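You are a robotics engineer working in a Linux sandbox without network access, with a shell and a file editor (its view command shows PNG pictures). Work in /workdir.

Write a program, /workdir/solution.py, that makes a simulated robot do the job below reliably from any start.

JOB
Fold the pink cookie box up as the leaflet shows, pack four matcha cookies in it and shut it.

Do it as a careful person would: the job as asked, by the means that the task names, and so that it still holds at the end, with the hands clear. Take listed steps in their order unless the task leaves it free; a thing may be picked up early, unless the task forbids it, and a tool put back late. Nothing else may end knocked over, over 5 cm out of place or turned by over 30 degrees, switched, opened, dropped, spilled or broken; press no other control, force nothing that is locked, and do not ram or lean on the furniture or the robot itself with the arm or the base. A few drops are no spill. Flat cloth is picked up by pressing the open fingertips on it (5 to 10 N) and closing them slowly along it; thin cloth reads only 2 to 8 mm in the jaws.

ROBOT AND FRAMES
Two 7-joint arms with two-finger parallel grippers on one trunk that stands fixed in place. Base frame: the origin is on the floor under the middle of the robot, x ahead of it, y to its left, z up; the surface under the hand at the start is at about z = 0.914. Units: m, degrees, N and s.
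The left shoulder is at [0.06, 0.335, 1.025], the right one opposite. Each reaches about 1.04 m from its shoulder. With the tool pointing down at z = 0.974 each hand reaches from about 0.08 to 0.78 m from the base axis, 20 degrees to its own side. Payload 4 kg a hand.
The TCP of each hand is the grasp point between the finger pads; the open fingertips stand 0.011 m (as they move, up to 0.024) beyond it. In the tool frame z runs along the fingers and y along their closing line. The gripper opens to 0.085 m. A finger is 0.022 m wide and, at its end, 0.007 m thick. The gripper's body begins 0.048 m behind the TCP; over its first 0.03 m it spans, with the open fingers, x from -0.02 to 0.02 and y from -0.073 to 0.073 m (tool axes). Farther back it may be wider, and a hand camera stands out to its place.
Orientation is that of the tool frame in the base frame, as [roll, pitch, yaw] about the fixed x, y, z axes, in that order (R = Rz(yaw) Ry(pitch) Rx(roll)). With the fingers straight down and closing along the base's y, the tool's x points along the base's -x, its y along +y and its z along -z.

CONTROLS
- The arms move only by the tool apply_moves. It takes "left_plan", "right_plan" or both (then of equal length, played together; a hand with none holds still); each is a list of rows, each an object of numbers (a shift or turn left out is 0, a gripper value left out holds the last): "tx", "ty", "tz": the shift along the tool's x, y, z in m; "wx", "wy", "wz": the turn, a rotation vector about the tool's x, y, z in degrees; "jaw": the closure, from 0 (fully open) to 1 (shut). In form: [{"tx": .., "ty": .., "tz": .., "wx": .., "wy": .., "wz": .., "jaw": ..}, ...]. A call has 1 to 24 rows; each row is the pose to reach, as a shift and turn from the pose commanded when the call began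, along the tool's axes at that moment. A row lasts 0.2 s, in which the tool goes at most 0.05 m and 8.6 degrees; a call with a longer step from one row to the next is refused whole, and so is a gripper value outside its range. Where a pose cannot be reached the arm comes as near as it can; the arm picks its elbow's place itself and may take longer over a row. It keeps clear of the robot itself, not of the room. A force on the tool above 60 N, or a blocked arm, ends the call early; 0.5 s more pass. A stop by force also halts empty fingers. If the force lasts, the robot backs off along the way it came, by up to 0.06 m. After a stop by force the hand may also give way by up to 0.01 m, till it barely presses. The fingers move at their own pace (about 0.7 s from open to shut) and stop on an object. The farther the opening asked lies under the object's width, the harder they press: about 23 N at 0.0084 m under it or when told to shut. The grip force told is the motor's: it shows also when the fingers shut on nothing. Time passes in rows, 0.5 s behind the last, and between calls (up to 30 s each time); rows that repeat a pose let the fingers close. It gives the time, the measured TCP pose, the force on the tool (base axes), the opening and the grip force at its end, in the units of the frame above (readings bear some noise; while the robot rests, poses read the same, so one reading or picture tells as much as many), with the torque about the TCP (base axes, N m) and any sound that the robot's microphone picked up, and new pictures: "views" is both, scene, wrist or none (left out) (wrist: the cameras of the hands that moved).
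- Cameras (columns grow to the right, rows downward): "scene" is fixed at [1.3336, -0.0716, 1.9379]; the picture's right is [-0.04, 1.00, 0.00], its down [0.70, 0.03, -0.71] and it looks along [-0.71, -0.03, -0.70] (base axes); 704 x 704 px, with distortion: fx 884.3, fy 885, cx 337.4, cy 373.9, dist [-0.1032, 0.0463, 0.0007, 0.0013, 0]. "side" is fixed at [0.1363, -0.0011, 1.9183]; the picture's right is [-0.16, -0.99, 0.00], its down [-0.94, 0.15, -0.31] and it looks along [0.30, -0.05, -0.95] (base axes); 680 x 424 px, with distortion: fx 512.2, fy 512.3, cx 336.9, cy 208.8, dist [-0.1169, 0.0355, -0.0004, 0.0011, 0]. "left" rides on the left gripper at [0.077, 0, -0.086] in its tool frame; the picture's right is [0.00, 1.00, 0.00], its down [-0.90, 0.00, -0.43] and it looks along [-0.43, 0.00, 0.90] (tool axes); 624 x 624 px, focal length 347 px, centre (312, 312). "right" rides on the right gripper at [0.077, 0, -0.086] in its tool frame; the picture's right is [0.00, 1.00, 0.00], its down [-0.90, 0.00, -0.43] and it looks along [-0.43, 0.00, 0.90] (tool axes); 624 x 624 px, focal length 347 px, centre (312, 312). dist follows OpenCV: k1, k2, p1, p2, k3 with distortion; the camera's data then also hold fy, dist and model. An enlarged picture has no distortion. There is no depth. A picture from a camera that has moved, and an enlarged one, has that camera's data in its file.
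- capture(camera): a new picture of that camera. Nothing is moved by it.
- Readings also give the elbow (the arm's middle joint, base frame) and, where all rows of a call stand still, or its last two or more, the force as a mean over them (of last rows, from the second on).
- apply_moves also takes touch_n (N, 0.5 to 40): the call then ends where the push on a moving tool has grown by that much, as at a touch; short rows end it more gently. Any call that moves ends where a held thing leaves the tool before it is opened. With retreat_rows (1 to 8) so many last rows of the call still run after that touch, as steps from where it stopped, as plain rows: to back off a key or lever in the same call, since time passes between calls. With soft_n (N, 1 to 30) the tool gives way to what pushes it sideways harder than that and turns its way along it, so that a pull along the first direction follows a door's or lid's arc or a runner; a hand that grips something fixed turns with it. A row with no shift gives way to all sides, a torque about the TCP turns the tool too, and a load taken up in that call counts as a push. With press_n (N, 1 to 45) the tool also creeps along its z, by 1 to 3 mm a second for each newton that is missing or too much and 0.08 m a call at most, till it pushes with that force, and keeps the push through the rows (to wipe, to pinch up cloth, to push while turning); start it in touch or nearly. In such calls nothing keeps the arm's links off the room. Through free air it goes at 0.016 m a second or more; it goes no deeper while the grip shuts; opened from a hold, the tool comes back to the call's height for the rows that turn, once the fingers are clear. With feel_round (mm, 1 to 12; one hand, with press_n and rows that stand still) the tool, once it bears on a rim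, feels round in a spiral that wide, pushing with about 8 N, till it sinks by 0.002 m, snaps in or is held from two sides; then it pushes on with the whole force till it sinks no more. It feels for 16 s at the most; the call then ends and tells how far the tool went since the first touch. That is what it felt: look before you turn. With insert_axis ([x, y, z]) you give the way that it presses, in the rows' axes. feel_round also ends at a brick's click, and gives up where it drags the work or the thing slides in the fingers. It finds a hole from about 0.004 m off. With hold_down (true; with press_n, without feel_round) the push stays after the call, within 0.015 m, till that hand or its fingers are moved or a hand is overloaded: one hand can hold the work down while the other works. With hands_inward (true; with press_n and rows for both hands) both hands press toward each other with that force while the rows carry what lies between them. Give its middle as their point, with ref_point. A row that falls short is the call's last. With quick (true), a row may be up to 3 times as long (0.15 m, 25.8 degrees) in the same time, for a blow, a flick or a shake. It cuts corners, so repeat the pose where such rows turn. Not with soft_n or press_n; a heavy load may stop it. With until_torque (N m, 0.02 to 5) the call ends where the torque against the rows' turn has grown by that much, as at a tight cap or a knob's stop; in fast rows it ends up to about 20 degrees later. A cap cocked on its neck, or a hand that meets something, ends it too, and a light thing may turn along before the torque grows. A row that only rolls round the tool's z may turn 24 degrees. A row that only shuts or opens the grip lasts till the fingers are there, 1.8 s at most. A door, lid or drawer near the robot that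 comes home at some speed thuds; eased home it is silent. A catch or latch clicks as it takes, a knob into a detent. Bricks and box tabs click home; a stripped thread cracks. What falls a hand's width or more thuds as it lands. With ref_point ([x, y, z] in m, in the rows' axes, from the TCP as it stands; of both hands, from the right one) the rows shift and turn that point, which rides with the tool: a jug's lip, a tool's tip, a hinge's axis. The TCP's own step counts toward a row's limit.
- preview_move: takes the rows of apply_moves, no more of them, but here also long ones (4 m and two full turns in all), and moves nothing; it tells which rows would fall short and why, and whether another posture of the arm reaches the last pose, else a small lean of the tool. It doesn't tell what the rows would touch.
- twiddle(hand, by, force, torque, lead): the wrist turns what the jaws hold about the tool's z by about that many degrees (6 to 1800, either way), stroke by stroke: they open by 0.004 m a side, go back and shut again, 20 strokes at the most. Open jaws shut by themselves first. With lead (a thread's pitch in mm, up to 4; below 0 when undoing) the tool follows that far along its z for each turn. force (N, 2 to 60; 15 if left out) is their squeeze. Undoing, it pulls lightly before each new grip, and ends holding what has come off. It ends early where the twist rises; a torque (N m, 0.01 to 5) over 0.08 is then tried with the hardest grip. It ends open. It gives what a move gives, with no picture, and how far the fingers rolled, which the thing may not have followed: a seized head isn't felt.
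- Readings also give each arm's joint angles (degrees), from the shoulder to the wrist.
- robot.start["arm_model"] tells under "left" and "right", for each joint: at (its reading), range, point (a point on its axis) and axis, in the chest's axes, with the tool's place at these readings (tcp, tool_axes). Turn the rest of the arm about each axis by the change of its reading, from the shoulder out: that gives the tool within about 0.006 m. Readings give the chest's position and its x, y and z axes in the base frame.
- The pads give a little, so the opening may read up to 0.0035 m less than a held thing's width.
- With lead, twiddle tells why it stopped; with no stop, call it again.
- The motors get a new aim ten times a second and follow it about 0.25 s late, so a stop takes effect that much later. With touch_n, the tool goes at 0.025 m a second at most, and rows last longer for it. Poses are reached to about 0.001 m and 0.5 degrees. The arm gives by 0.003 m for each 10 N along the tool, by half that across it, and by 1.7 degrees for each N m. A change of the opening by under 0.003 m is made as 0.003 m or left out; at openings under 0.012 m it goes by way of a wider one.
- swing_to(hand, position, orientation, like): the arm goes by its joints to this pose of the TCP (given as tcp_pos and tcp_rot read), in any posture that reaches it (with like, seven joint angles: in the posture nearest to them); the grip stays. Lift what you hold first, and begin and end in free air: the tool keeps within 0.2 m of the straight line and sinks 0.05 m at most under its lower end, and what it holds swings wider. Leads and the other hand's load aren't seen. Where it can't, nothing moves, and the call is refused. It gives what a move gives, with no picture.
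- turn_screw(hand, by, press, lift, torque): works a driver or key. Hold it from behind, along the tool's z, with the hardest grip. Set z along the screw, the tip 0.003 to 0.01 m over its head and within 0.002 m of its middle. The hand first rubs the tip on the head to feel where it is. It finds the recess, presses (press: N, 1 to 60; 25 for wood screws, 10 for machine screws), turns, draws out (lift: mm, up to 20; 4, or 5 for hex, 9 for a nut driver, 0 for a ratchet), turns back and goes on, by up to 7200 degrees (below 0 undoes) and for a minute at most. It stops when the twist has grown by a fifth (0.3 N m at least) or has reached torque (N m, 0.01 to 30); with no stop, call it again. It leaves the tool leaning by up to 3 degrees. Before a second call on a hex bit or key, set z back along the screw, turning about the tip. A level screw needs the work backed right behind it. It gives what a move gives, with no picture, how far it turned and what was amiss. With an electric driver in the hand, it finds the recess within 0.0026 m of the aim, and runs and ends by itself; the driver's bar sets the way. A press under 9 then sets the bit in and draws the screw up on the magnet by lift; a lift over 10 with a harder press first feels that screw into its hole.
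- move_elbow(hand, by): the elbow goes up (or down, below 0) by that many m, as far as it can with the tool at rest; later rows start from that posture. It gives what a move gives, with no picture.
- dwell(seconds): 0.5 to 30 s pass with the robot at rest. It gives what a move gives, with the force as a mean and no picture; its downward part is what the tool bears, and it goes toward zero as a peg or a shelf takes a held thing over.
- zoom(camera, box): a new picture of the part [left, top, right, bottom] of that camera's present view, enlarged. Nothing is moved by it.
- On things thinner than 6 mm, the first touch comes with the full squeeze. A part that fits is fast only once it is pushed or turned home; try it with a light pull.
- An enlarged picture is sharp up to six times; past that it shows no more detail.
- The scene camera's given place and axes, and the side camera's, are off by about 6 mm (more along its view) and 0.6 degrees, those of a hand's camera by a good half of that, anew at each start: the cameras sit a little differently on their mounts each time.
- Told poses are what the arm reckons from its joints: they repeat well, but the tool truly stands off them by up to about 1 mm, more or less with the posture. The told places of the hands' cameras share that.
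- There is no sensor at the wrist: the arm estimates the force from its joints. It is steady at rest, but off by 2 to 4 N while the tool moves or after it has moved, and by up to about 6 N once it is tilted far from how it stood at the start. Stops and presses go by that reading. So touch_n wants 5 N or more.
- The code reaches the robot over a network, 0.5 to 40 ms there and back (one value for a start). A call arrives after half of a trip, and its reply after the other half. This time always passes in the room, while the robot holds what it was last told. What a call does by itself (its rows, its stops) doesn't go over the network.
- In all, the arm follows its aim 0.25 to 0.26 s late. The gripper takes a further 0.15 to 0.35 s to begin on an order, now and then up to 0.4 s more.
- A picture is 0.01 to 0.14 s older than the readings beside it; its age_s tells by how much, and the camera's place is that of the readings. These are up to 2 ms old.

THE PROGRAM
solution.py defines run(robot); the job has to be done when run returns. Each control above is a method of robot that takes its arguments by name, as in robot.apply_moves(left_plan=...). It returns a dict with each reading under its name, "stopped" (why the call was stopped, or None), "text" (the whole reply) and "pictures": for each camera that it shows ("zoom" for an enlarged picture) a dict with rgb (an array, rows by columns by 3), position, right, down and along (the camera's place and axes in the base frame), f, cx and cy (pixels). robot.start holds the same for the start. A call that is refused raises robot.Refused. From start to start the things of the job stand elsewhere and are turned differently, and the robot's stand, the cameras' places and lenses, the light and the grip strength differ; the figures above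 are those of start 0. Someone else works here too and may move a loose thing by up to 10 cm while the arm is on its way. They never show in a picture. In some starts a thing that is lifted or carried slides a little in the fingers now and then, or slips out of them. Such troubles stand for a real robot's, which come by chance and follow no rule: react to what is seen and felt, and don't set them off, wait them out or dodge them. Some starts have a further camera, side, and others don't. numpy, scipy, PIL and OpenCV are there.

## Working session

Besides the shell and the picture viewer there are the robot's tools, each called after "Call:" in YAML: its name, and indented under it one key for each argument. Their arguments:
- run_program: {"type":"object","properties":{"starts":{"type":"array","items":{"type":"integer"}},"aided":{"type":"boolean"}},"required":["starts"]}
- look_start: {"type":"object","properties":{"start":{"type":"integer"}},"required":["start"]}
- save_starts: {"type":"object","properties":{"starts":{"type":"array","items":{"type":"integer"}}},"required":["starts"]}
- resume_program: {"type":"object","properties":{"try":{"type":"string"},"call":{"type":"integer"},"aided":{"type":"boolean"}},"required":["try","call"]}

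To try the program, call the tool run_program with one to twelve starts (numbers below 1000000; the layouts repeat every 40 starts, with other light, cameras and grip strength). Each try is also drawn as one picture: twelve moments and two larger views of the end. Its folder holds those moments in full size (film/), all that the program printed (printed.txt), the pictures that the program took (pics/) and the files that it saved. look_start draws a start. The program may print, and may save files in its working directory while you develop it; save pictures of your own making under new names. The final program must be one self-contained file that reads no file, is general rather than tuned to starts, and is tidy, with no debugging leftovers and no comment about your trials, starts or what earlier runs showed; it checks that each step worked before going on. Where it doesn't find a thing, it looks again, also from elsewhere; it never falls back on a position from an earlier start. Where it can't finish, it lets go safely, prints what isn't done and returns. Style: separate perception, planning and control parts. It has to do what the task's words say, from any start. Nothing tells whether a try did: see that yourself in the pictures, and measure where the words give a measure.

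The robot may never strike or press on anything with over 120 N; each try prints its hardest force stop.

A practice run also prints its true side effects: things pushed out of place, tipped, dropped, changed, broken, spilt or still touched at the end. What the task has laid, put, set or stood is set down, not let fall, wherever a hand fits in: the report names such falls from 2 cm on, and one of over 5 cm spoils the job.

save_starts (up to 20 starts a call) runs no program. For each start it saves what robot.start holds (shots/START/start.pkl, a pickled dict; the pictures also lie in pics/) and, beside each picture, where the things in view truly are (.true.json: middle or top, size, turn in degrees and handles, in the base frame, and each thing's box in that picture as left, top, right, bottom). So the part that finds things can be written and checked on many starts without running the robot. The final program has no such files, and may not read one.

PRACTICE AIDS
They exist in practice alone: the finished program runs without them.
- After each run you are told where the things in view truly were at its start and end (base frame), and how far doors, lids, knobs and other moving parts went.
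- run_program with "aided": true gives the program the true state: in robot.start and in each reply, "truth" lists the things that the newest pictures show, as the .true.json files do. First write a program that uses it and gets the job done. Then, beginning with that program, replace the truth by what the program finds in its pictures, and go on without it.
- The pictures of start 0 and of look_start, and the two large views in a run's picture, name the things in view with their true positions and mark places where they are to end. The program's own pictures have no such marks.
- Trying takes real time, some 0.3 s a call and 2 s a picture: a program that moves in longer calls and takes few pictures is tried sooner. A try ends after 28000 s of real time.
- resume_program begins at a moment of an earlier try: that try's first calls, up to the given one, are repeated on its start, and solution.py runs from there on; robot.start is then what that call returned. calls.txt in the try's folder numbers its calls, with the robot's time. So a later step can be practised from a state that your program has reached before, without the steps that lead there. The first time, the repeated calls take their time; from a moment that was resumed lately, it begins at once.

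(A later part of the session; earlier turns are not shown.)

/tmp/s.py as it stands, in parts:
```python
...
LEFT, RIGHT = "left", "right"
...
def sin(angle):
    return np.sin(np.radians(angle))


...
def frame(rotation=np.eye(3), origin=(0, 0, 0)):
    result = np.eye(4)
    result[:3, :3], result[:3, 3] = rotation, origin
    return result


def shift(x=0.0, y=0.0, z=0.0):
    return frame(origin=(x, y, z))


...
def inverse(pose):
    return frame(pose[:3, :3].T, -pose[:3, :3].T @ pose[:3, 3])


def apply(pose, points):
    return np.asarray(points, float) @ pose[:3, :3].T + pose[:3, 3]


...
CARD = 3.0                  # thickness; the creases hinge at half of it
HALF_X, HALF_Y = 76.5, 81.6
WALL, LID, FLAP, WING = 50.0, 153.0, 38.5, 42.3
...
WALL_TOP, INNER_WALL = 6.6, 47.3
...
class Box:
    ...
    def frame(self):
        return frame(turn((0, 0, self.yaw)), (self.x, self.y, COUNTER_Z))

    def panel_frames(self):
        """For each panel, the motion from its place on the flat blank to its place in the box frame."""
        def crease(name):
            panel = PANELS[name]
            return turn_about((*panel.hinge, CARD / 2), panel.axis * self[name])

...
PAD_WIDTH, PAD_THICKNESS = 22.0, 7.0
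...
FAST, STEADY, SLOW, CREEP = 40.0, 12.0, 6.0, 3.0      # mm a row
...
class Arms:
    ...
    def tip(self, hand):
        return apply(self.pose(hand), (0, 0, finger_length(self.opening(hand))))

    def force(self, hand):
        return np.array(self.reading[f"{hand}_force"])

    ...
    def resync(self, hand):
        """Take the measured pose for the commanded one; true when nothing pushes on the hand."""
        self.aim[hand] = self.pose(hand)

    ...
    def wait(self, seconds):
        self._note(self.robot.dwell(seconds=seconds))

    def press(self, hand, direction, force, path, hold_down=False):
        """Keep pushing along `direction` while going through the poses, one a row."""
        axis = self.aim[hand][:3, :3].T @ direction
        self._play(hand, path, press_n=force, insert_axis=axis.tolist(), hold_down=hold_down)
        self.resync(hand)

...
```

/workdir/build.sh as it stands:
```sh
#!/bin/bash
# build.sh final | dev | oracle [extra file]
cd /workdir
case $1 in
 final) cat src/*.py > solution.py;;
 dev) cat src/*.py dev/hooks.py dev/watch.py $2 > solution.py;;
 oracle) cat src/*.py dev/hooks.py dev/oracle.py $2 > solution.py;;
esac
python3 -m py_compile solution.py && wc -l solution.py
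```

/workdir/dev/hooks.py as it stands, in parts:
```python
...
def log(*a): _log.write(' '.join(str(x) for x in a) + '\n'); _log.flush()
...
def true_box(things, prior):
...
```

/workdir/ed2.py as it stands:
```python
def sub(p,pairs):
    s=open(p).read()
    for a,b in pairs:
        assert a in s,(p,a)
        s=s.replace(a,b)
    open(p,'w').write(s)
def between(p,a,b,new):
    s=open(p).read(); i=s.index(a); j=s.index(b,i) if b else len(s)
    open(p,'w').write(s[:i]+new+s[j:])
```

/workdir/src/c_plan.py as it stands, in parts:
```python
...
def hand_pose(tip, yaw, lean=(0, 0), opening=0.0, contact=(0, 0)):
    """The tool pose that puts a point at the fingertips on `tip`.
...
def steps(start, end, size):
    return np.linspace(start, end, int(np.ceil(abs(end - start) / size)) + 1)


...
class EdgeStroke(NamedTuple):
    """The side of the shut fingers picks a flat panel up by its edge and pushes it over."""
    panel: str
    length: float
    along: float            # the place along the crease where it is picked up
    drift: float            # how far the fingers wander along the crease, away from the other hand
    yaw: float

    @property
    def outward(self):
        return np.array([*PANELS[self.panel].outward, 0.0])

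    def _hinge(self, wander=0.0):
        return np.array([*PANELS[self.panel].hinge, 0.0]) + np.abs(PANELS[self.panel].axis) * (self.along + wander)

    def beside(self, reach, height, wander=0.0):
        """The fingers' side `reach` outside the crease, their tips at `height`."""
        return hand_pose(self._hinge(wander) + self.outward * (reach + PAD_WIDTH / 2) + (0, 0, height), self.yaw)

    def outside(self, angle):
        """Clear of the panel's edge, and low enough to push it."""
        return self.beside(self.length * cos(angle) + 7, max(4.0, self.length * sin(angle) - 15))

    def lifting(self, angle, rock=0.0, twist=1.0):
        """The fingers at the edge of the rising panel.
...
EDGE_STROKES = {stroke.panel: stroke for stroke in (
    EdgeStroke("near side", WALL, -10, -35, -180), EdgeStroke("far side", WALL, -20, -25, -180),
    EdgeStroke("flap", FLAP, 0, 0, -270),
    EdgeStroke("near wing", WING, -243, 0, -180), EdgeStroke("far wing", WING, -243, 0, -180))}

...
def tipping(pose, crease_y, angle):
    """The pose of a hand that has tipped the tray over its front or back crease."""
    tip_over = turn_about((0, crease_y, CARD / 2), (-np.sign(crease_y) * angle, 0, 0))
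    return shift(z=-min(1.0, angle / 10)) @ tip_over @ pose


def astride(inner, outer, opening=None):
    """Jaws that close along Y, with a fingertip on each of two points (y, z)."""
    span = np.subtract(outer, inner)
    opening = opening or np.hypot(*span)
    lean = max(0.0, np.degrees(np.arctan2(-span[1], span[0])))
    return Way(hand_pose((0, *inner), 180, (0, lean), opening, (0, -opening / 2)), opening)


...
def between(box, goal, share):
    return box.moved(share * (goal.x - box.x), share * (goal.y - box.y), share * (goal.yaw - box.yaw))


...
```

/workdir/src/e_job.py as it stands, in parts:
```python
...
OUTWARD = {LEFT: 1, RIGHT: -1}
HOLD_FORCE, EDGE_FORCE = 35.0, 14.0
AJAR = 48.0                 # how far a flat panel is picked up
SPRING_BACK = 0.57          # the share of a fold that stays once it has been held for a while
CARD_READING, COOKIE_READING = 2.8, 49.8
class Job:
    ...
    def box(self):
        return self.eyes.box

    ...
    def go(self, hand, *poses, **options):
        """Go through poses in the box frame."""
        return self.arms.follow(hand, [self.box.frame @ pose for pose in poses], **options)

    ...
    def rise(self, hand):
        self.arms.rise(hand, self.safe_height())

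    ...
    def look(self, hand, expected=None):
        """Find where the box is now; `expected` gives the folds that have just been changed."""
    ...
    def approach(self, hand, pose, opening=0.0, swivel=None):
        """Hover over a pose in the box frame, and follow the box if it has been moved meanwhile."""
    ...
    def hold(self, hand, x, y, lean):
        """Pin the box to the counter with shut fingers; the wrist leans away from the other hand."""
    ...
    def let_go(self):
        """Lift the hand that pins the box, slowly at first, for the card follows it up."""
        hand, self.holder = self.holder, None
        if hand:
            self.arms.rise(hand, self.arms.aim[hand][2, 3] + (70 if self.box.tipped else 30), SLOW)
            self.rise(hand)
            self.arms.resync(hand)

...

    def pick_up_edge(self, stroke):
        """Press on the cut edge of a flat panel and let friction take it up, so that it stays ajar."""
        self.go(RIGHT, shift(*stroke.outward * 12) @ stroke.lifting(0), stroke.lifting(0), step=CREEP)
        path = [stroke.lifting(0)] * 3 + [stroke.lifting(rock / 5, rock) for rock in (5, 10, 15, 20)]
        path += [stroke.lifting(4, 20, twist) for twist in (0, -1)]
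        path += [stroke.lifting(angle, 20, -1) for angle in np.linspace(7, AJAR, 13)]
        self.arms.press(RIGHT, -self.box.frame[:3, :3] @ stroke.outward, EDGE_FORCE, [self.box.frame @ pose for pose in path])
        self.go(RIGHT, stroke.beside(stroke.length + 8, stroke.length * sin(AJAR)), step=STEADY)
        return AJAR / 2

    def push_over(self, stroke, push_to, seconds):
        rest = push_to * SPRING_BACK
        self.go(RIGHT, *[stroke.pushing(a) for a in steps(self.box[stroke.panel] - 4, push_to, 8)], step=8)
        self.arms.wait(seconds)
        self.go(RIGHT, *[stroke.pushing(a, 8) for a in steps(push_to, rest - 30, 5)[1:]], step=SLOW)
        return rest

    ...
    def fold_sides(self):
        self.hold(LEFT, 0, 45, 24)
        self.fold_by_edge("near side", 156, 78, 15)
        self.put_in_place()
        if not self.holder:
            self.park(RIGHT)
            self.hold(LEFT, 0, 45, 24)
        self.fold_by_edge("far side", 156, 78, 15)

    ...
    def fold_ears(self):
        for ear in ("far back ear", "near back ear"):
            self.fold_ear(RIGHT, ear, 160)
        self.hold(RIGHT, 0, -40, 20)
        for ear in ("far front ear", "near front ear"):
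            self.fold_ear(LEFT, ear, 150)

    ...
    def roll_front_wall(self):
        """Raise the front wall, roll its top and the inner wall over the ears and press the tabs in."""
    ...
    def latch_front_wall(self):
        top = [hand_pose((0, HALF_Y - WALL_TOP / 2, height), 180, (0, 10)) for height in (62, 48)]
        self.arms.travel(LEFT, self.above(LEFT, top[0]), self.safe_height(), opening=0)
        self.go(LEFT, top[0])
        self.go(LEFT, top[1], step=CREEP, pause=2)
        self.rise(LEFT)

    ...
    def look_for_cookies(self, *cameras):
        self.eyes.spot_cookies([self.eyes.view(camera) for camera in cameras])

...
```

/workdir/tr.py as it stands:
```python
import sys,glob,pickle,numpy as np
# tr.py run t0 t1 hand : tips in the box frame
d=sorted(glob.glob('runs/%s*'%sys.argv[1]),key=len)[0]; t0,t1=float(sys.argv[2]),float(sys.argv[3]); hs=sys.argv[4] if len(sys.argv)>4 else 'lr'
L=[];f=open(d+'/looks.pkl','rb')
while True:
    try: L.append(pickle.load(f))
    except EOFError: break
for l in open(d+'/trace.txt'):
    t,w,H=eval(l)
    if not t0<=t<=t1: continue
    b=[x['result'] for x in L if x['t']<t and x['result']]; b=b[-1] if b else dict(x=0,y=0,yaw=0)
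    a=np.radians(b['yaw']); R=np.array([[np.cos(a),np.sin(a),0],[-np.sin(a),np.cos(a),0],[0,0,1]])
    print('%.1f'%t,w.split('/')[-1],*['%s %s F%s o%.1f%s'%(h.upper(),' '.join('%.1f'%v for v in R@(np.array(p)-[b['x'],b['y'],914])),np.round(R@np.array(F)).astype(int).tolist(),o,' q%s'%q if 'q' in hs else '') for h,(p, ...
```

Call:
resume_program:
  try: "036_start9"
  call: 36
  aided: true

```text
start 9: the program ran to its end; ended at 195 s after 63 calls; force stops 0; side effects: cookie box is still touched; picture: runs/042_start9/film.png
truly, at the start (base frame, m): pink cookie box middle [0.465, -0.21, 0.915], turned 170.0 degrees; matcha cookie middle [0.564, 0.045, 0.923], turned 114.0 degrees; pink cookie box inside top [0.464, -0.212, 0.917], turned 170.0 degrees; matcha cookie middle [0.306, 0.033, 0.923], turned -62.0 degrees; matcha cookie middle [0.476, 0.022, 0.923], turned 50.0 degrees; matcha cookie middle [0.398, 0.042, 0.923], turned -9.0 degrees; pink cookie box right front ear middle [0.382, -0.087, 0.915], turned to -0.0 degrees (shut 90.0, open 0.0); pink cookie box inner wall middle [0.492, -0.049, 0.915], turned to 0.0 degrees (shut 90.0, open 0.0); pink cookie box right back ear middle [0.347, -0.298, 0.915], turned to 0.0 degrees (shut 90.0, open 0.0); pink cookie box right side middle [0.364, -0.193, 0.915], turned to -0.0 degrees (shut 90.0, open 0.0); pink cookie box wall top middle [0.487, -0.077, 0.915], turned to -0.0 degrees (shut 90.0, open 0.0); pink cookie box back wall middle [0.447, -0.315, 0.915], turned to -0.0 degrees (shut 90.0, open 0.0); pink cookie box front wall middle [0.482, -0.105, 0.915], turned to -0.0 degrees (shut 90.0, open 0.0); pink cookie box right lid wing middle [0.339, -0.404, 0.915], turned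 to 0.0 degrees (shut 90.0, open 0.0); pink cookie box lid middle [0.43, -0.416, 0.915], turned to 0.0 degrees (shut 90.0, open 0.0); pink cookie box left back ear middle [0.547, -0.332, 0.915], turned to 0.0 degrees (shut 90.0, open 0.0)
truly, at the end (base frame, m): pink cookie box middle [0.4, -0.208, 0.915], turned 179.0 degrees; matcha cookie middle [0.564, 0.045, 0.923], turned 114.0 degrees; pink cookie box inside top [0.399, -0.21, 0.917], turned 179.0 degrees; matcha cookie middle [0.306, 0.033, 0.923], turned -62.0 degrees; matcha cookie middle [0.476, 0.022, 0.923], turned 50.0 degrees; matcha cookie middle [0.398, 0.042, 0.923], turned -9.0 degrees; pink cookie box front wall middle [0.401, -0.102, 0.916], turned to 0.1 degrees (shut 90.0, open 0.0); pink cookie box wall top middle [0.402, -0.073, 0.916], turned to -0.0 degrees (shut 90.0, open 0.0); pink cookie box left side middle [0.477, -0.21, 0.941], turned to 87.4 degrees (shut 90.0, open 0.0); pink cookie box right side middle [0.323, -0.207, 0.941], turned to 89.7 degrees (shut 90.0, open 0.0); pink cookie box left front ear middle [0.486, -0.103, 0.94], turned to -13.3 degrees (shut 90.0, open 0.0); pink cookie box right front ear middle [0.312, -0.102, 0.94], turned to -26.8 degrees (shut 90.0, open 0.0); pink cookie box inner wall middle [0.402, -0.045, 0.916], turned to -0.0 degrees (shut 90.0, open 0.0); pink cookie box left back ear middle [0.482, -0.315, 0.94], turned to -13.3 degrees (shut 90.0, open 0.0); pink cookie box back wall middle [0.398, -0.315, 0.916], turned to 0.1 degrees (shut 90.0, open 0.0); pink cookie box right back ear middle [0.308, -0.31, 0.94], turned to -26.7 degrees (shut 90.0, open 0.0)
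truly, parts that move: pink cookie box right front ear turns from 90 (shut) to 0 (open) degrees: -0 at the start, -49.9 to -0 on the way, -26.8 at the end; pink cookie box inner wall turns from 90 (shut) to 0 (open) degrees: 0 at the start, 0 to 0 on the way, -0 at the end; pink cookie box right back ear turns from 90 (shut) to 0 (open) degrees: 0 at the start, -49.9 to 0 on the way, -26.7 at the end; pink cookie box right side turns from 90 (shut) to 0 (open) degrees: -0 at the start, -0 to 152.1 on the way, 89.7 at the end; pink cookie box wall top turns from 90 (shut) to 0 (open) degrees: -0 at the start, -0 to -0 on the way, -0 at the end; pink cookie box back wall turns from 90 (shut) to 0 (open) degrees: -0 at the start, -0.1 to 0.1 on the way, 0.1 at the end; pink cookie box front wall turns from 90 (shut) to 0 (open) degrees: -0 at the start, -0 to 0.1 on the way, 0.1 at the end; pink cookie box right lid wing turns from 90 (shut) to 0 (open) degrees: 0 at the start, 0 to 0.1 on the way, 0.1 at the end
```

```bash
cd /workdir && cat runs/042_start9/log.txt runs/042_start9/printed.txt; python3 tr.py 042_start9 60 250 lr | grep pick_up
```

```text
66 hold/approach (464.6 -210.2 -9.7) 
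76 fold_by_edge/approach (464.6 -210.6 -9.5) 
87 fold_sides/fold_by_edge (469.6 -213.0 -8.2) nbe=0 ns=21 nfe=0
116 fold_sides/fold_by_edge (470.6 -213.8 -8.0) nbe=-27 ns=91 nfe=-27
130 pinch/approach (468.5 -211.9 -7.8) 
141 fold_sides/put_in_place (399.8 -205.2 0.0) 
148 hold/approach (399.8 -205.2 0.0) 
156 fold_by_edge/approach (400.2 -205.8 0.0) 
168 fold_sides/fold_by_edge (399.2 -207.2 -0.8) fbe=0 fs=25 ffe=0
195 fold_sides/fold_by_edge (399.6 -208.4 -1.1) fbe=-13 fs=87 ffe=-13
79.8 pick_up_edge L 0.7 44.2 3.1 F[-6, 6, 34] o0.0 R -137.4 -9.2 -0.3 F[-11, -2, 5] o0.0
84.7 pick_up_edge L 4.3 42.8 3.1 F[0, 3, 34] o0.0 R -115.2 -11.2 37.7 F[-10, 0, 0] o0.0
86.0 pick_up_edge L 4.2 42.7 3.1 F[-1, 3, 34] o0.0 R -141.2 -9.6 36.7 F[-1, -2, 0] o0.0
160.2 pick_up_edge L 0.9 45.1 3.2 F[-6, 10, 34] o0.0 R 137.3 -19.3 0.1 F[8, -2, -2] o0.0
165.2 pick_up_edge L 0.5 44.0 3.1 F[-6, 8, 34] o0.0 R 113.6 -22.9 41.3 F[7, -3, 2] o0.0
166.5 pick_up_edge L 0.6 43.9 3.1 F[-5, 7, 33] o0.0 R 141.5 -18.3 34.0 F[-1, -3, 0] o0.0
```

```bash
cd /workdir
python3 - <<'E'
from ed2 import *
sub('src/c_plan.py',[('''    yaw: float

    @property
    def outward(self):''','''    yaw: float
    hand: str = RIGHT
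    force: float = 14.0     # with which the edge is pressed
    ajar: float = 48.0      # how far it is picked up

    @property
    def outward(self):'''),
('''    EdgeStroke("flap", FLAP, 0, 0, -270),
''','''    EdgeStroke("front wall", WALL + WALL_TOP + INNER_WALL, 0, 0, 270, LEFT, force=8.0, ajar=68.0),
    EdgeStroke("flap", FLAP, 0, 0, -270),
'''),
('''def astride(''','''def tray_push(angle, gap=0.0):
    """The fingertips on the outside of the front wall, which tip the tray over its back crease."""
    bite = np.interp(angle, (0, 90), (7, 4)) - gap
    spot = apply(tipping(np.eye(4), -HALF_Y, angle), (0, HALF_Y + CARD / 2 - bite, 27))
    return hand_pose(spot, 90, (0, 10), contact=(0, -PAD_WIDTH / 2))


def astride(''')])
between('src/e_job.py','    def pick_up_edge','    def push_over','''    def pick_up_edge(self, stroke):
        """Press on the cut edge of a flat panel and let friction take it up, so that it stays ajar."""
        self.go(stroke.hand, shift(*stroke.outward * 12) @ stroke.lifting(0), stroke.lifting(0), step=CREEP)
        path = [stroke.lifting(0)] * 3 + [stroke.lifting(rock / 5, rock) for rock in (5, 10, 15, 20)]
        path += [stroke.lifting(4, 20, twist) for twist in (0, -1)]
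        path += [stroke.lifting(angle, 20, -1) for angle in np.linspace(7, stroke.ajar, 15)]
        inward = -self.box.frame[:3, :3] @ stroke.outward
        self.arms.press(stroke.hand, inward, stroke.force, [self.box.frame @ pose for pose in path])
        self.go(stroke.hand, stroke.beside(stroke.length + 8, stroke.length * sin(stroke.ajar)), step=STEADY)
        return stroke.ajar / 2

''')
sub('src/e_job.py',[('HOLD_FORCE, EDGE_FORCE = 35.0, 14.0\nAJAR = 48.0                 # how far a flat panel is picked up\n','HOLD_FORCE = 35.0\n'),('"near side", 156','"near side", 151')])
E
python3 resume.py 042_start9 200 l oracle <<'E'
job.fold_ears()
s = EDGE_STROKES['front wall']; A = job.arms
job.look_for_cookies(LEFT, 'scene')
job.approach(LEFT, s.outside(0))
job.go(LEFT, s.outside(0), step=24, pause=1); A.resync(LEFT)
job.pick_up_edge(s); job.rise(LEFT); job.look(LEFT, {'front wall': 34, 'wall top': 0, 'inner wall': 0})
job.roll_front_wall(); job.latch_front_wall(); job.look(LEFT, {"front wall": 89, "wall top": 81, "inner wall": 97})
job.let_go(); job.hold(RIGHT, 0, -175, 27)
job.approach(LEFT, tray_push(0, 16)); job.go(LEFT, tray_push(0, 16), step=24)
job.go(LEFT, tray_push(0), step=CREEP)
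for a0, a1 in ((0, 20), (20, 45), (45, 70), (70, 89)):
    job.go(LEFT, *[tray_push(a) for a in steps(a0, a1, 3)], step=STEADY)
    job.eyes.box = replace(job.box, tipped=True); b = job.box
    job.look(LEFT, {'back wall': a1, 'lid': 0}); job.eyes.box = b
A.wait(8)
job.go(LEFT, *[tray_push(a) for a in steps(89, 55, 3)], tray_push(50, 25), step=STEADY); job.rise(LEFT)
job.look(LEFT, {'back wall': 45, 'lid': 0}); job.let_go(); job.look(LEFT, {'back wall': 45, 'lid': 0})
E
```

```text
1377 solution.py
042_start9 99 ['99', '195.4', 's', 'capture']
```

Call:
resume_program:
  try: "042_start9"
  call: 99
  aided: true

```text
start 9: the program ran to its end; ended at 366 s after 112 calls; force stops 0; side effects: cookie box lid is still touched; picture: runs/043_start9/film.png
truly, at the start (base frame, m): pink cookie box middle [0.465, -0.21, 0.915], turned 170.0 degrees; matcha cookie middle [0.564, 0.045, 0.923], turned 114.0 degrees; pink cookie box inside top [0.464, -0.212, 0.917], turned 170.0 degrees; matcha cookie middle [0.306, 0.033, 0.923], turned -62.0 degrees; matcha cookie middle [0.476, 0.022, 0.923], turned 50.0 degrees; matcha cookie middle [0.398, 0.042, 0.923], turned -9.0 degrees; pink cookie box right front ear middle [0.382, -0.087, 0.915], turned to -0.0 degrees (shut 90.0, open 0.0); pink cookie box inner wall middle [0.492, -0.049, 0.915], turned to 0.0 degrees (shut 90.0, open 0.0); pink cookie box right back ear middle [0.347, -0.298, 0.915], turned to 0.0 degrees (shut 90.0, open 0.0); pink cookie box right side middle [0.364, -0.193, 0.915], turned to -0.0 degrees (shut 90.0, open 0.0); pink cookie box wall top middle [0.487, -0.077, 0.915], turned to -0.0 degrees (shut 90.0, open 0.0); pink cookie box back wall middle [0.447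, -0.315, 0.915], turned to -0.0 degrees (shut 90.0, open 0.0); pink cookie box front wall middle [0.482, -0.105, 0.915], turned to -0.0 degrees (shut 90.0, open 0.0); pink cookie box right lid wing middle [0.339, -0.404, 0.915], turned to 0.0 degrees (shut 90.0, open 0.0); pink cookie box lid middle [0.43, -0.416, 0.915], turned to 0.0 degrees (shut 90.0, open 0.0); pink cookie box left back ear middle [0.547, -0.332, 0.915], turned to 0.0 degrees (shut 90.0, open 0.0)
truly, at the end (base frame, m): pink cookie box middle [0.403, -0.21, 0.916], turned 179.0 degrees; matcha cookie middle [0.564, 0.045, 0.923], turned 114.0 degrees; pink cookie box inside top [0.403, -0.212, 0.917], turned 179.0 degrees; matcha cookie middle [0.306, 0.033, 0.923], turned -62.0 degrees; matcha cookie middle [0.476, 0.022, 0.923], turned 50.0 degrees; matcha cookie middle [0.398, 0.042, 0.923], turned -9.0 degrees; pink cookie box lid middle [0.4, -0.418, 0.915], turned to 0.1 degrees (shut 90.0, open 0.0); pink cookie box back wall middle [0.401, -0.317, 0.915], turned to -0.1 degrees (shut 90.0, open 0.0); pink cookie box left lid wing middle [0.491, -0.423, 0.916], turned to 0.3 degrees (shut 90.0, open 0.0); pink cookie box right lid wing middle [0.309, -0.42, 0.916], turned to 0.3 degrees (shut 90.0, open 0.0); pink cookie box right back ear middle [0.353, -0.286, 0.94], turned to 92.0 degrees (shut 90.0, open 0.0); pink cookie box left back ear middle [0.451, -0.288, 0.941], turned to 92.0 degrees (shut 90.0, open 0.0); pink cookie box lid flap middle [0.399, -0.515, 0.915], turned to 0.1 degrees (shut 90.0, open 0.0); pink cookie box right side middle [0.326, -0.209, 0.941], turned to 90.1 degrees (shut 90.0, open 0.0); pink cookie box left side middle [0.48, -0.211, 0.941], turned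 to 88.0 degrees (shut 90.0, open 0.0); pink cookie box inner wall middle [0.404, -0.12, 0.972], turned to 69.7 degrees (shut 90.0, open 0.0)
truly, parts that move: pink cookie box right front ear turns from 90 (shut) to 0 (open) degrees: -0 at the start, -49.9 to 148.5 on the way, 87.4 at the end; pink cookie box inner wall turns from 90 (shut) to 0 (open) degrees: 0 at the start, -0.4 to 120.9 on the way, 69.7 at the end; pink cookie box right back ear turns from 90 (shut) to 0 (open) degrees: 0 at the start, -49.9 to 157.8 on the way, 92 at the end; pink cookie box right side turns from 90 (shut) to 0 (open) degrees: -0 at the start, -0 to 152.1 on the way, 90.1 at the end; pink cookie box wall top turns from 90 (shut) to 0 (open) degrees: -0 at the start, -0.7 to 66.6 on the way, 33.7 at the end; pink cookie box back wall turns from 90 (shut) to 0 (open) degrees: -0 at the start, -0.6 to 0.4 on the way, -0.1 at the end; pink cookie box front wall turns from 90 (shut) to 0 (open) degrees: -0 at the start, -0 to 92 on the way, 52.1 at the end; pink cookie box right lid wing turns from 90 (shut) to 0 (open) degrees: 0 at the start, 0 to 0.3 on the way, 0.3 at the end
```

```bash
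cd /workdir && cat runs/043_start9/log.txt runs/043_start9/printed.txt; python3 tr.py 043_start9 60 950 l | grep -A200 pick_up | grep -v "rise\|approach"
```

```text
197 fold_ear/approach (399.6 -208.4 -1.1) 
212 fold_ears/fold_ear (399.6 -208.6 -1.1) fbe=92 fs=81
214 fold_ear/approach (399.6 -208.6 -1.1) 
230 fold_ears/fold_ear (400.4 -209.4 -1.1) nbe=92 ns=84
231 hold/approach (400.4 -209.4 -1.1) 
241 fold_ear/approach (400.6 -209.4 -1.1) 
258 fold_ears/fold_ear (401.4 -209.4 -1.1) ffe=86
260 fold_ear/approach (401.4 -209.4 -1.1) 
276 fold_ears/fold_ear (401.6 -209.4 -1.1) nfe=87
cookies look_for_cookies [[158, 257, 0], [-100, 241, 0], [70, 233, 0], [-8, 251, 0]]
281 approach (401.8 -209.4 -0.9) 
293  (402.2 -209.6 -0.9) fw=9 wt=-1 iw=-0
298 roll_front_wall/approach (402.2 -209.6 -0.9) 
   ! 316 roll_front_wall  stopped in row 2 (left hand): the held thing left the tool; the commanded pose is now the measured one
330 roll_front_wall (402.8 -209.8 -0.8) ns=88 fs=88 fw=52 wt=30 iw=70
335  (402.8 -209.8 -0.8) fw=50 wt=30 iw=70
342 hold/approach (402.7 -209.7 -0.8) 
351 approach (402.8 -209.6 -0.9) 
356  (403.0 -209.6 -0.8) bw=-0 lid=0 wt=34
359  (403.0 -209.6 -0.8) bw=-0 lid=0 wt=34
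361  (402.8 -209.7 -0.8) bw=-0 lid=0
   ! 363   left hand out of reach, approached as far as the arm can: row 3 (row 3: joint 4 at its end (1 is at the shoulder); short by 0.005 m and 0.0 degrees)
   ! 363   left hand out of reach, approached as far as the arm can: row 1 (row 1: joint 4 at its end (1 is at the shoulder); short by 0.005 m and 0.0 degrees)
   ! 364   left hand out of reach, approached as far as the arm can: row 1 (row 1: joint 4 at its end (1 is at the shoulder); short by 0.005 m and 0.0 degrees)
   ! 365   left hand out of reach, approached as far as the arm can: row 1 (row 1: joint 4 at its end (1 is at the shoulder); short by 0.01 m and 1.0 degrees)
   ! 366   left hand out of reach, approached as far as the arm can: row 1 (row 1: joint 4 at its end (1 is at the shoulder); short by 0.008 m and 0.0 degrees)
JobError the left hand can't go on (out of reach)
284.6 pick_up_edge L 1.5 197.5 0.0 F[-1, 10, 3] o0.0
289.9 pick_up_edge L -0.1 121.5 97.7 F[1, 0, 0] o0.0
292.5 pick_up_edge L 0.5 204.3 95.9 F[1, 0, -2] o0.0
299.8 roll_front_wall L 0.4 208.4 1.4 F[-3, 4, 19] o0.0
303.5 roll_front_wall L -0.3 93.1 89.2 F[1, 1, 0] o0.0
304.6 roll_front_wall L -0.5 102.0 86.1 F[-2, 1, -2] o17.5
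305.7 roll_front_wall L -0.7 110.6 82.9 F[2, 1, 1] o35.6
306.8 roll_front_wall L -0.7 119.1 79.6 F[0, 1, 0] o55.4
308.7 roll_front_wall L 0.1 97.5 75.9 F[1, 1, -1] o55.4
310.6 roll_front_wall L 0.1 81.2 65.1 F[1, 2, 3] o56.1
312.5 roll_front_wall L 0.2 73.8 47.7 F[-1, 0, 4] o56.4
314.6 roll_front_wall L 0.3 62.1 44.2 F[1, 1, 9] o43.9
315.6 roll_front_wall L 0.2 64.2 40.4 F[3, 3, 2] o39.3
316.9 roll_front_wall L -0.5 62.9 28.8 F[1, 0, 4] o39.3
318.5 roll_front_wall L -0.3 66.9 23.2 F[-2, 2, 12] o31.4
320.1 roll_front_wall L -0.3 70.5 19.1 F[1, 3, 10] o24.8
321.9 roll_front_wall L -0.5 73.1 16.6 F[1, -2, -1] o21.5
324.2 roll_front_wall L -0.8 77.7 16.9 F[2, -2, -5] o9.9
326.1 roll_front_wall L -0.6 78.1 17.6 F[1, -1, -7] o9.2
328.6 roll_front_wall L -0.8 77.9 19.1 F[2, -1, -1] o30.0
330.5 latch_front_wall L -0.4 78.1 100.7 F[-1, 1, 0] o30.0
331.6 latch_front_wall L -0.0 77.6 101.0 F[1, 1, -1] o0.0
332.3 latch_front_wall L 0.4 78.2 62.2 F[2, 0, 0] o0.0
334.2 latch_front_wall L 0.3 77.4 52.9 F[2, -2, 5] o0.0
337.4 let_go L 0.2 78.0 101.7 F[1, 0, -2] o0.0
344.1 hold L 0.2 77.9 101.7 F[0, 0, -1] o0.0
346.4 hold L -0.4 78.5 102.3 F[0, 0, -1] o0.0
352.2  L 0.6 103.0 46.7 F[-4, 9, 33] o0.0
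353.9  L 0.6 97.9 47.8 F[-10, 25, 36] o0.0
356.2  L 0.0 69.8 76.1 F[-1, -1, -2] o0.0
358.8  L -0.1 24.3 128.1 F[1, 0, -2] o0.0
361.4  L -0.2 -39.6 156.8 F[0, -1, -2] o0.0
362.7  L -0.1 -49.3 159.0 F[0, 1, 1] o0.0
363.4  L -0.6 -50.7 157.9 F[1, 0, -2] o0.0
364.1  L -1.1 -52.5 158.4 F[0, 0, -2] o0.0
364.9  L -1.6 -52.9 158.3 F[0, -1, -2] o0.0
365.6  L -1.6 -55.2 157.7 F[1, 0, -1] o0.0
```

```bash
cd /workdir && python3 resume.py 043_start9 281.5 r oracle <<'E'
s = EDGE_STROKES['front wall']; A = job.arms
job.approach(LEFT, s.outside(0))
def show(tag):
    r = robot.capture(camera='left'); b, f = true_box(r['truth'], job.box)
    t = apply(inverse(b.frame), A.tip(LEFT)); F = b.frame[:3, :3].T @ A.force(LEFT)
    end = apply(b.panel_frames()['inner wall'], (0, 185.5, 0))
    log(tag, *['%.1f' % f.get(n, -99) for n in ('front wall', 'wall top', 'inner wall')], 'end', np.round(end[1:], 1), 'tip', np.round(t, 1), 'F', np.round(F, 1))
    return b
job.go(LEFT, s.outside(0), step=24, pause=1); A.resync(LEFT); show('start')
job.go(LEFT, shift(*s.outward * 12) @ s.lifting(0), s.lifting(0), step=CREEP); show('touch')
job.go(LEFT, *[s.lifting(r / 5, r) for r in (5, 10, 15, 20)]); show('rock')
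job.go(LEFT, *[s.lifting(4, 20, t) for t in (0, -1)]); show('twist')
for a in (8, 14, 20, 26, 32, 40, 50, 60, 70):
    job.go(LEFT, shift(y=-min(a / 5, 5)) @ s.lifting(a, 20, -1), step=6); b = show('  %d' % a)
    if b['front wall'] < a / 4: break
job.go(LEFT, s.beside(s.length + 8, 90), step=12); show('off')
E
```

```text
1376 solution.py
043_start9 147 ['147', '281.1', 's', 'capture']
```

Call:
resume_program:
  try: "043_start9"
  call: 147
  aided: true

```text
start 9: the program ran to its end; ended at 300 s after 30 calls; force stops 0; side effects: cookie box is still touched; picture: runs/044_start9/film.png
truly, at the start (base frame, m): pink cookie box middle [0.465, -0.21, 0.915], turned 170.0 degrees; matcha cookie middle [0.564, 0.045, 0.923], turned 114.0 degrees; pink cookie box inside top [0.464, -0.212, 0.917], turned 170.0 degrees; matcha cookie middle [0.306, 0.033, 0.923], turned -62.0 degrees; matcha cookie middle [0.476, 0.022, 0.923], turned 50.0 degrees; matcha cookie middle [0.398, 0.042, 0.923], turned -9.0 degrees; pink cookie box right front ear middle [0.382, -0.087, 0.915], turned to -0.0 degrees (shut 90.0, open 0.0); pink cookie box inner wall middle [0.492, -0.049, 0.915], turned to 0.0 degrees (shut 90.0, open 0.0); pink cookie box right back ear middle [0.347, -0.298, 0.915], turned to 0.0 degrees (shut 90.0, open 0.0); pink cookie box right side middle [0.364, -0.193, 0.915], turned to -0.0 degrees (shut 90.0, open 0.0); pink cookie box wall top middle [0.487, -0.077, 0.915], turned to -0.0 degrees (shut 90.0, open 0.0); pink cookie box back wall middle [0.447, -0.315, 0.915], turned to -0.0 degrees (shut 90.0, open 0.0); pink cookie box front wall middle [0.482, -0.105, 0.915], turned to -0.0 degrees (shut 90.0, open 0.0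); pink cookie box right lid wing middle [0.339, -0.404, 0.915], turned to 0.0 degrees (shut 90.0, open 0.0); pink cookie box lid middle [0.43, -0.416, 0.915], turned to 0.0 degrees (shut 90.0, open 0.0); pink cookie box left back ear middle [0.547, -0.332, 0.915], turned to 0.0 degrees (shut 90.0, open 0.0)
truly, at the end (base frame, m): pink cookie box middle [0.402, -0.21, 0.915], turned 179.0 degrees; matcha cookie middle [0.564, 0.045, 0.923], turned 114.0 degrees; pink cookie box inside top [0.402, -0.212, 0.917], turned 179.0 degrees; matcha cookie middle [0.306, 0.033, 0.923], turned -62.0 degrees; matcha cookie middle [0.476, 0.022, 0.923], turned 50.0 degrees; matcha cookie middle [0.398, 0.042, 0.923], turned -9.0 degrees; pink cookie box right back ear middle [0.35, -0.286, 0.943], turned to 92.1 degrees (shut 90.0, open 0.0); pink cookie box left back ear middle [0.455, -0.288, 0.945], turned to 92.0 degrees (shut 90.0, open 0.0); pink cookie box back wall middle [0.401, -0.317, 0.916], turned to 0.4 degrees (shut 90.0, open 0.0); pink cookie box inner wall middle [0.404, -0.058, 0.956], turned to 0.3 degrees (shut 90.0, open 0.0); pink cookie box right side middle [0.323, -0.209, 0.94], turned to 83.4 degrees (shut 90.0, open 0.0); pink cookie box left side middle [0.484, -0.211, 0.94], turned to 78.9 degrees (shut 90.0, open 0.0); pink cookie box wall top middle [0.404, -0.08, 0.939], turned to 10.5 degrees (shut 90.0, open 0.0); pink cookie box right front ear middle [0.353, -0.129, 0.944], turned to 86.8 degrees (shut 90.0, open 0.0); pink cookie box left front ear middle [0.456, -0.13, 0.946], turned to 86.0 degrees (shut 90.0, open 0.0); pink cookie box front wall middle [0.404, -0.105, 0.926], turned to 25.5 degrees (shut 90.0, open 0.0)
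truly, parts that move: pink cookie box right front ear turns from 90 (shut) to 0 (open) degrees: -0 at the start, -26.8 to 148.5 on the way, 86.8 at the end; pink cookie box inner wall turns from 90 (shut) to 0 (open) degrees: 0 at the start, 0 to 14.7 on the way, 0.3 at the end; pink cookie box right back ear turns from 90 (shut) to 0 (open) degrees: 0 at the start, -26.7 to 157.8 on the way, 92.1 at the end; pink cookie box right side turns from 90 (shut) to 0 (open) degrees: -0 at the start, -0 to 89.7 on the way, 83.4 at the end; pink cookie box wall top turns from 90 (shut) to 0 (open) degrees: -0 at the start, -0 to 28.1 on the way, 10.5 at the end; pink cookie box back wall turns from 90 (shut) to 0 (open) degrees: -0 at the start, -0 to 0.4 on the way, 0.4 at the end; pink cookie box front wall turns from 90 (shut) to 0 (open) degrees: -0 at the start, -0 to 61 on the way, 25.5 at the end; pink cookie box right lid wing turns from 90 (shut) to 0 (open) degrees: 0 at the start, 0 to 0 on the way, 0 at the end
```

```bash
cd /workdir && cat runs/044_start9/log.txt runs/044_start9/printed.txt
```

```text
282 approach (401.8 -209.4 -0.9) 
start -0.0 -0.0 -0.0 end [185.5   0. ] tip [ -0.6 204.3   3.2] F [ 1.8  1.  -0.5]
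touch -0.0 -0.0 -0.0 end [185.5   0. ] tip [  2.  197.5   0.4] F [-1.5 12.3  2.6]
rock 2.6 2.2 1.8 end [185.3   8.3] tip [  2.6 196.8   8.3] F [ 2.9  8.4 -1.3]
twist 2.3 2.2 1.8 end [185.3   7.7] tip [  0.9 197.    6.9] F [ 3.4  6.2 -0.9]
  8 4.3 4.4 3.9 end [184.5  15.1] tip [  1.1 196.2  14.4] F [ 3.7  8.9 -0.1]
  14 4.8 10.6 10.0 end [181.2  26.4] tip [  1.1 192.8  25.6] F [1.3 8.8 1.9]
  20 7.2 14.8 14.1 end [176.4  36.9] tip [  1.  187.9  36.4] F [2.4 9.7 2. ]
  26 9.9 22.9 14.7 end [169.5  47.5] tip [  1.1 180.9  46.8] F [2.4 6.7 1.9]
  32 14.5 26.9 14.5 end [162.7  56.7] tip [  0.2 174.2  55.9] F [0.5 2.9 0.3]
  40 23.7 28.1 12.8 end [153.1  68.9] tip [  0.3 164.4  68.1] F [ 0.9  3.5 -0.5]
  50 36.1 26.9 11.2 end [139.3  81.9] tip [ -0.8 150.6  81. ] F [2.8 0.1 0.2]
  60 48.5 24.4 9.4 end [124.5  91.9] tip [ -1.1 135.8  90.7] F [ 1.7  2.4 -0.2]
  70 61.0 21.8 7.6 end [107.8  99.1] tip [ -1.3 118.9  98.8] F [0.7 3.5 0. ]
off 25.5 10.5 0.3 end [171.1  53.7] tip [2.000e-01 2.042e+02 9.080e+01] F [ 1.   0.1 -1. ]
```

```bash
cd /workdir && for s in 14 15 11; do echo == $s; grep -E "front_wall|click" runs/036_start$s/log.txt | grep -v "left the tool"; python3 tr.py 036_start$s 0 950 l | grep -E "roll_front|latch" | tail -12; done; grep -h "fw=\|wt=\|iw=" runs/036_start14/log.txt | tail -8
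```

```text
== 14
334 fold_front_wall/crease_front_wall (497.2 -189.4 -0.5) ns=89 fw=39
350 roll_front_wall/approach (497.4 -189.4 -0.3) 
379 fold_front_wall/roll_front_wall (498.4 -188.4 -0.3) nfe=90 fw=90 fs=90 wt=70 iw=109 ffe=90
373.4 roll_front_wall L 0.1 78.7 18.4 F[0, -3, -7] o10.3
375.2 roll_front_wall L 0.5 79.2 18.8 F[0, -2, -10] o9.1
378.4 roll_front_wall L 0.6 78.9 19.7 F[-1, -1, 0] o30.0
380.6 latch_front_wall L -0.4 78.3 101.4 F[1, 0, 0] o0.0
381.4 latch_front_wall L 0.7 78.6 62.1 F[1, -1, 0] o0.0
383.4 latch_front_wall L 0.4 77.8 54.4 F[-2, 0, 10] o0.0
385.2 latch_front_wall L 0.9 78.7 101.5 F[-1, 0, 0] o0.0
386.1 latch_front_wall L -0.5 78.0 61.8 F[0, 0, 0] o0.0
388.1 latch_front_wall L -0.2 77.7 54.3 F[-1, 0, 11] o0.0
389.9 latch_front_wall L -0.5 77.9 101.4 F[0, -1, 0] o0.0
390.8 latch_front_wall L 0.3 78.5 62.3 F[-1, -2, 1] o0.0
392.8 latch_front_wall L 0.5 78.4 54.3 F[-2, 1, 10] o0.0
== 15
339 fold_front_wall/crease_front_wall (496.8 -210.8 -0.8) ns=90 fw=38
352 roll_front_wall/approach (496.8 -210.8 -0.8) 
380 fold_front_wall/roll_front_wall (497.8 -210.4 -0.6) fw=90 fs=89 wt=77 iw=102 ffe=90
   ! 384 fold_front_wall/latch_front_wall click, click
366.9 roll_front_wall L 1.6 62.0 40.0 F[0, 2, 2] o44.0
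368.2 roll_front_wall L 1.7 63.9 32.1 F[-1, 1, 6] o40.5
369.8 roll_front_wall L 2.3 67.6 21.7 F[-3, 2, 1] o31.6
370.7 roll_front_wall L 1.6 67.6 20.0 F[0, 1, 5] o30.8
371.8 roll_front_wall L -0.0 71.4 15.5 F[0, -1, 2] o24.0
373.6 roll_front_wall L -0.4 73.1 16.0 F[1, -5, -5] o21.6
374.7 roll_front_wall L -0.3 77.6 18.5 F[0, -4, -8] o12.4
376.2 roll_front_wall L -0.0 79.0 18.5 F[-2, 0, -10] o9.2
379.1 roll_front_wall L -0.1 78.9 19.6 F[-1, -1, -1] o30.5
381.5 latch_front_wall L -0.0 78.0 101.7 F[-1, -1, -2] o0.0
382.3 latch_front_wall L 0.2 78.8 61.8 F[-2, -2, -1] o0.0
384.2 latch_front_wall L 0.2 78.4 54.1 F[-2, -1, 8] o0.0
== 11
314 fold_front_wall/crease_front_wall (452.4 -3.4 0.3) ns=89 fw=26
330 roll_front_wall/approach (452.6 -3.4 0.3) 
360 fold_front_wall/roll_front_wall (453.8 -2.2 0.8) nfe=90 fs=90 fw=90 wt=78 ffe=90 iw=100
   ! 364 fold_front_wall/latch_front_wall click, click
346.6 roll_front_wall L 0.1 64.0 29.8 F[-1, 2, 5] o38.4
348.6 roll_front_wall L 0.4 68.3 16.5 F[0, -1, 3] o30.4
349.3 roll_front_wall L 0.4 68.4 16.5 F[0, -1, 2] o30.4
351.0 roll_front_wall L -0.3 71.6 13.7 F[-2, 0, 3] o25.3
351.7 roll_front_wall L -0.3 71.6 13.7 F[-1, -1, 1] o25.3
353.6 roll_front_wall L -0.1 75.5 17.6 F[0, 0, -1] o17.6
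355.2 roll_front_wall L 0.3 77.6 20.1 F[1, -4, -5] o13.1
356.9 roll_front_wall L 0.1 79.5 20.4 F[1, 1, -2] o9.1
358.8 roll_front_wall L 0.0 78.4 22.2 F[0, 1, 2] o30.4
361.7 latch_front_wall L -0.1 78.1 101.5 F[2, 0, 1] o0.0
362.4 latch_front_wall L -0.6 79.0 61.8 F[0, -1, 1] o0.0
364.3 latch_front_wall L -0.2 77.5 53.1 F[-1, 0, 10] o0.0
334 fold_front_wall/crease_front_wall (497.2 -189.4 -0.5) ns=89 fw=39
379 fold_front_wall/roll_front_wall (498.4 -188.4 -0.3) nfe=90 fw=90 fs=90 wt=70 iw=109 ffe=90
477 fold_flap_and_wings/fold_by_edge (494.3 -108.4 -0.1) flap=22 iw=64
613 fold_flap_and_wings/lower_tray (494.7 -109.3 0.3) bw=32 wt=53 ffe=87 back wall?
626 pack_cookies/place_cookie (494.6 -109.4 0.3) fw=52
691 pack_cookies/place_cookie (487.6 -138.8 -4.5) fw=32 ffe=84
721 pack_cookies/place_cookie (491.7 -141.6 -4.9) fw=24 wt=56 ffe=87
```

```bash
cd /workdir && python3 tr.py 036_start15 455 516 r; grep "left the tool" runs/036_start15/log.txt | cut -c1-90; tail -22 runs/036_start15/log.txt | cut -c1-150
```

```text
456.4 approach R 0.5 -341.5 168.2 F[0, 0, 1] o0.0
457.1 fold_by_edge R 0.2 -340.9 162.5 F[0, 0, 2] o0.0
459.2 fold_by_edge R 0.1 -341.5 4.1 F[1, 0, 1] o0.0
460.9 pick_up_edge R -0.3 -336.9 -0.2 F[2, -10, 3] o0.0
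466.0 pick_up_edge R -0.1 -321.5 33.2 F[-3, -10, 9] o0.0
466.9 pick_up_edge R -0.1 -334.8 26.0 F[-2, 1, 0] o0.0
468.4 rise R 0.3 -336.3 159.2 F[-2, 1, -1] o0.0
469.1 fold_by_edge R 0.4 -332.5 158.7 F[-2, 0, -1] o0.0
471.2 fold_by_edge R -0.0 -331.0 2.2 F[-2, 1, 6] o0.0
474.3 push_over R -0.1 -284.1 24.5 F[-1, 0, 0] o0.0
479.9 push_over R -0.1 -284.4 24.5 F[-1, 0, 0] o0.0
483.6 push_over R 0.1 -322.4 7.7 F[0, 2, 2] o0.0
484.9 rise R 0.7 -323.1 160.7 F[0, 0, 1] o0.0
485.6 fold_by_edge R 1.3 -340.4 160.4 F[0, 3, 1] o0.0
487.8 fold_by_edge R 0.2 -340.6 0.9 F[0, 0, -1] o0.0
489.2 pick_up_edge R 0.1 -336.5 0.8 F[0, -10, 2] o0.0
494.4 pick_up_edge R -0.0 -301.3 29.5 F[1, -1, -1] o0.0
495.7 pick_up_edge R -0.6 -341.4 30.4 F[0, 2, 2] o0.0
497.0 rise R -0.4 -341.9 163.2 F[-1, 0, 0] o0.0
497.7 fold_by_edge R -0.8 -331.7 163.5 F[-1, -1, -1] o0.0
500.0 fold_by_edge R -0.0 -331.0 10.1 F[-1, 1, 1] o0.0
503.3 push_over R 0.2 -278.1 24.0 F[-2, -5, 2] o0.0
508.8 push_over R 0.3 -277.7 23.9 F[-2, -5, 2] o0.0
512.9 push_over R -0.0 -320.4 15.8 F[-3, 1, 1] o0.0
514.2 rise R -0.3 -320.3 162.8 F[-1, 3, 0] o0.0
   ! 370 fold_front_wall/roll_front_wall  stopped in row 4 (left hand): the held thing lef
666 pack_cookies/place_cookie (496.2 -133.6 -0.2) 
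cookies pack_cookies/look_for_cookies [[28, -30, 3], [-29, -30, 3], [28, 27, 3], [-28, 25, 3]]
675 stop_box/approach (496.2 -133.7 -0.1) 
688 crease_lid/approach (496.2 -133.9 -0.0) 
719 shut_lid/crease_lid (496.2 -133.6 -0.1) lid=45 bw=51
721 stop_box/approach (496.2 -133.7 -0.1) 
727 shut_lid (495.4 -118.3 -0.3) lid=43 bw=63
734 tuck_lid/approach (495.4 -117.6 -0.3) 
751 shut_lid/tuck_lid (494.9 -116.6 -0.1) lid=45 bw=62 flap=76
766 shut_lid (494.8 -122.7 -0.1) lid=44 bw=88 back wall?
772 stop_box/approach (494.8 -122.7 -0.1) 
782 stop_box/approach (494.8 -128.1 0.0) 
789 shut_lid (494.8 -112.2 0.0) lid=42 bw=64
796 tuck_lid/approach (494.3 -111.2 -0.1) 
812 shut_lid/tuck_lid (493.7 -110.2 0.1) lid=45 bw=62 flap=76
826 shut_lid (493.8 -116.3 0.0) lid=44 bw=88 back wall?
832 stop_box/approach (493.8 -116.3 0.0) 
844 stop_box/approach (493.4 -122.9 -0.3) 
850 shut_lid (493.3 -107.1 -0.1) lid=42 bw=63
857 tuck_lid/approach (492.5 -106.1 -0.2) 
874 shut_lid/tuck_lid (492.4 -105.4 -0.3) lid=45 bw=62 flap=76
888 shut_lid (492.4 -111.5 -0.3) lid=44 bw=88 back wall?
```

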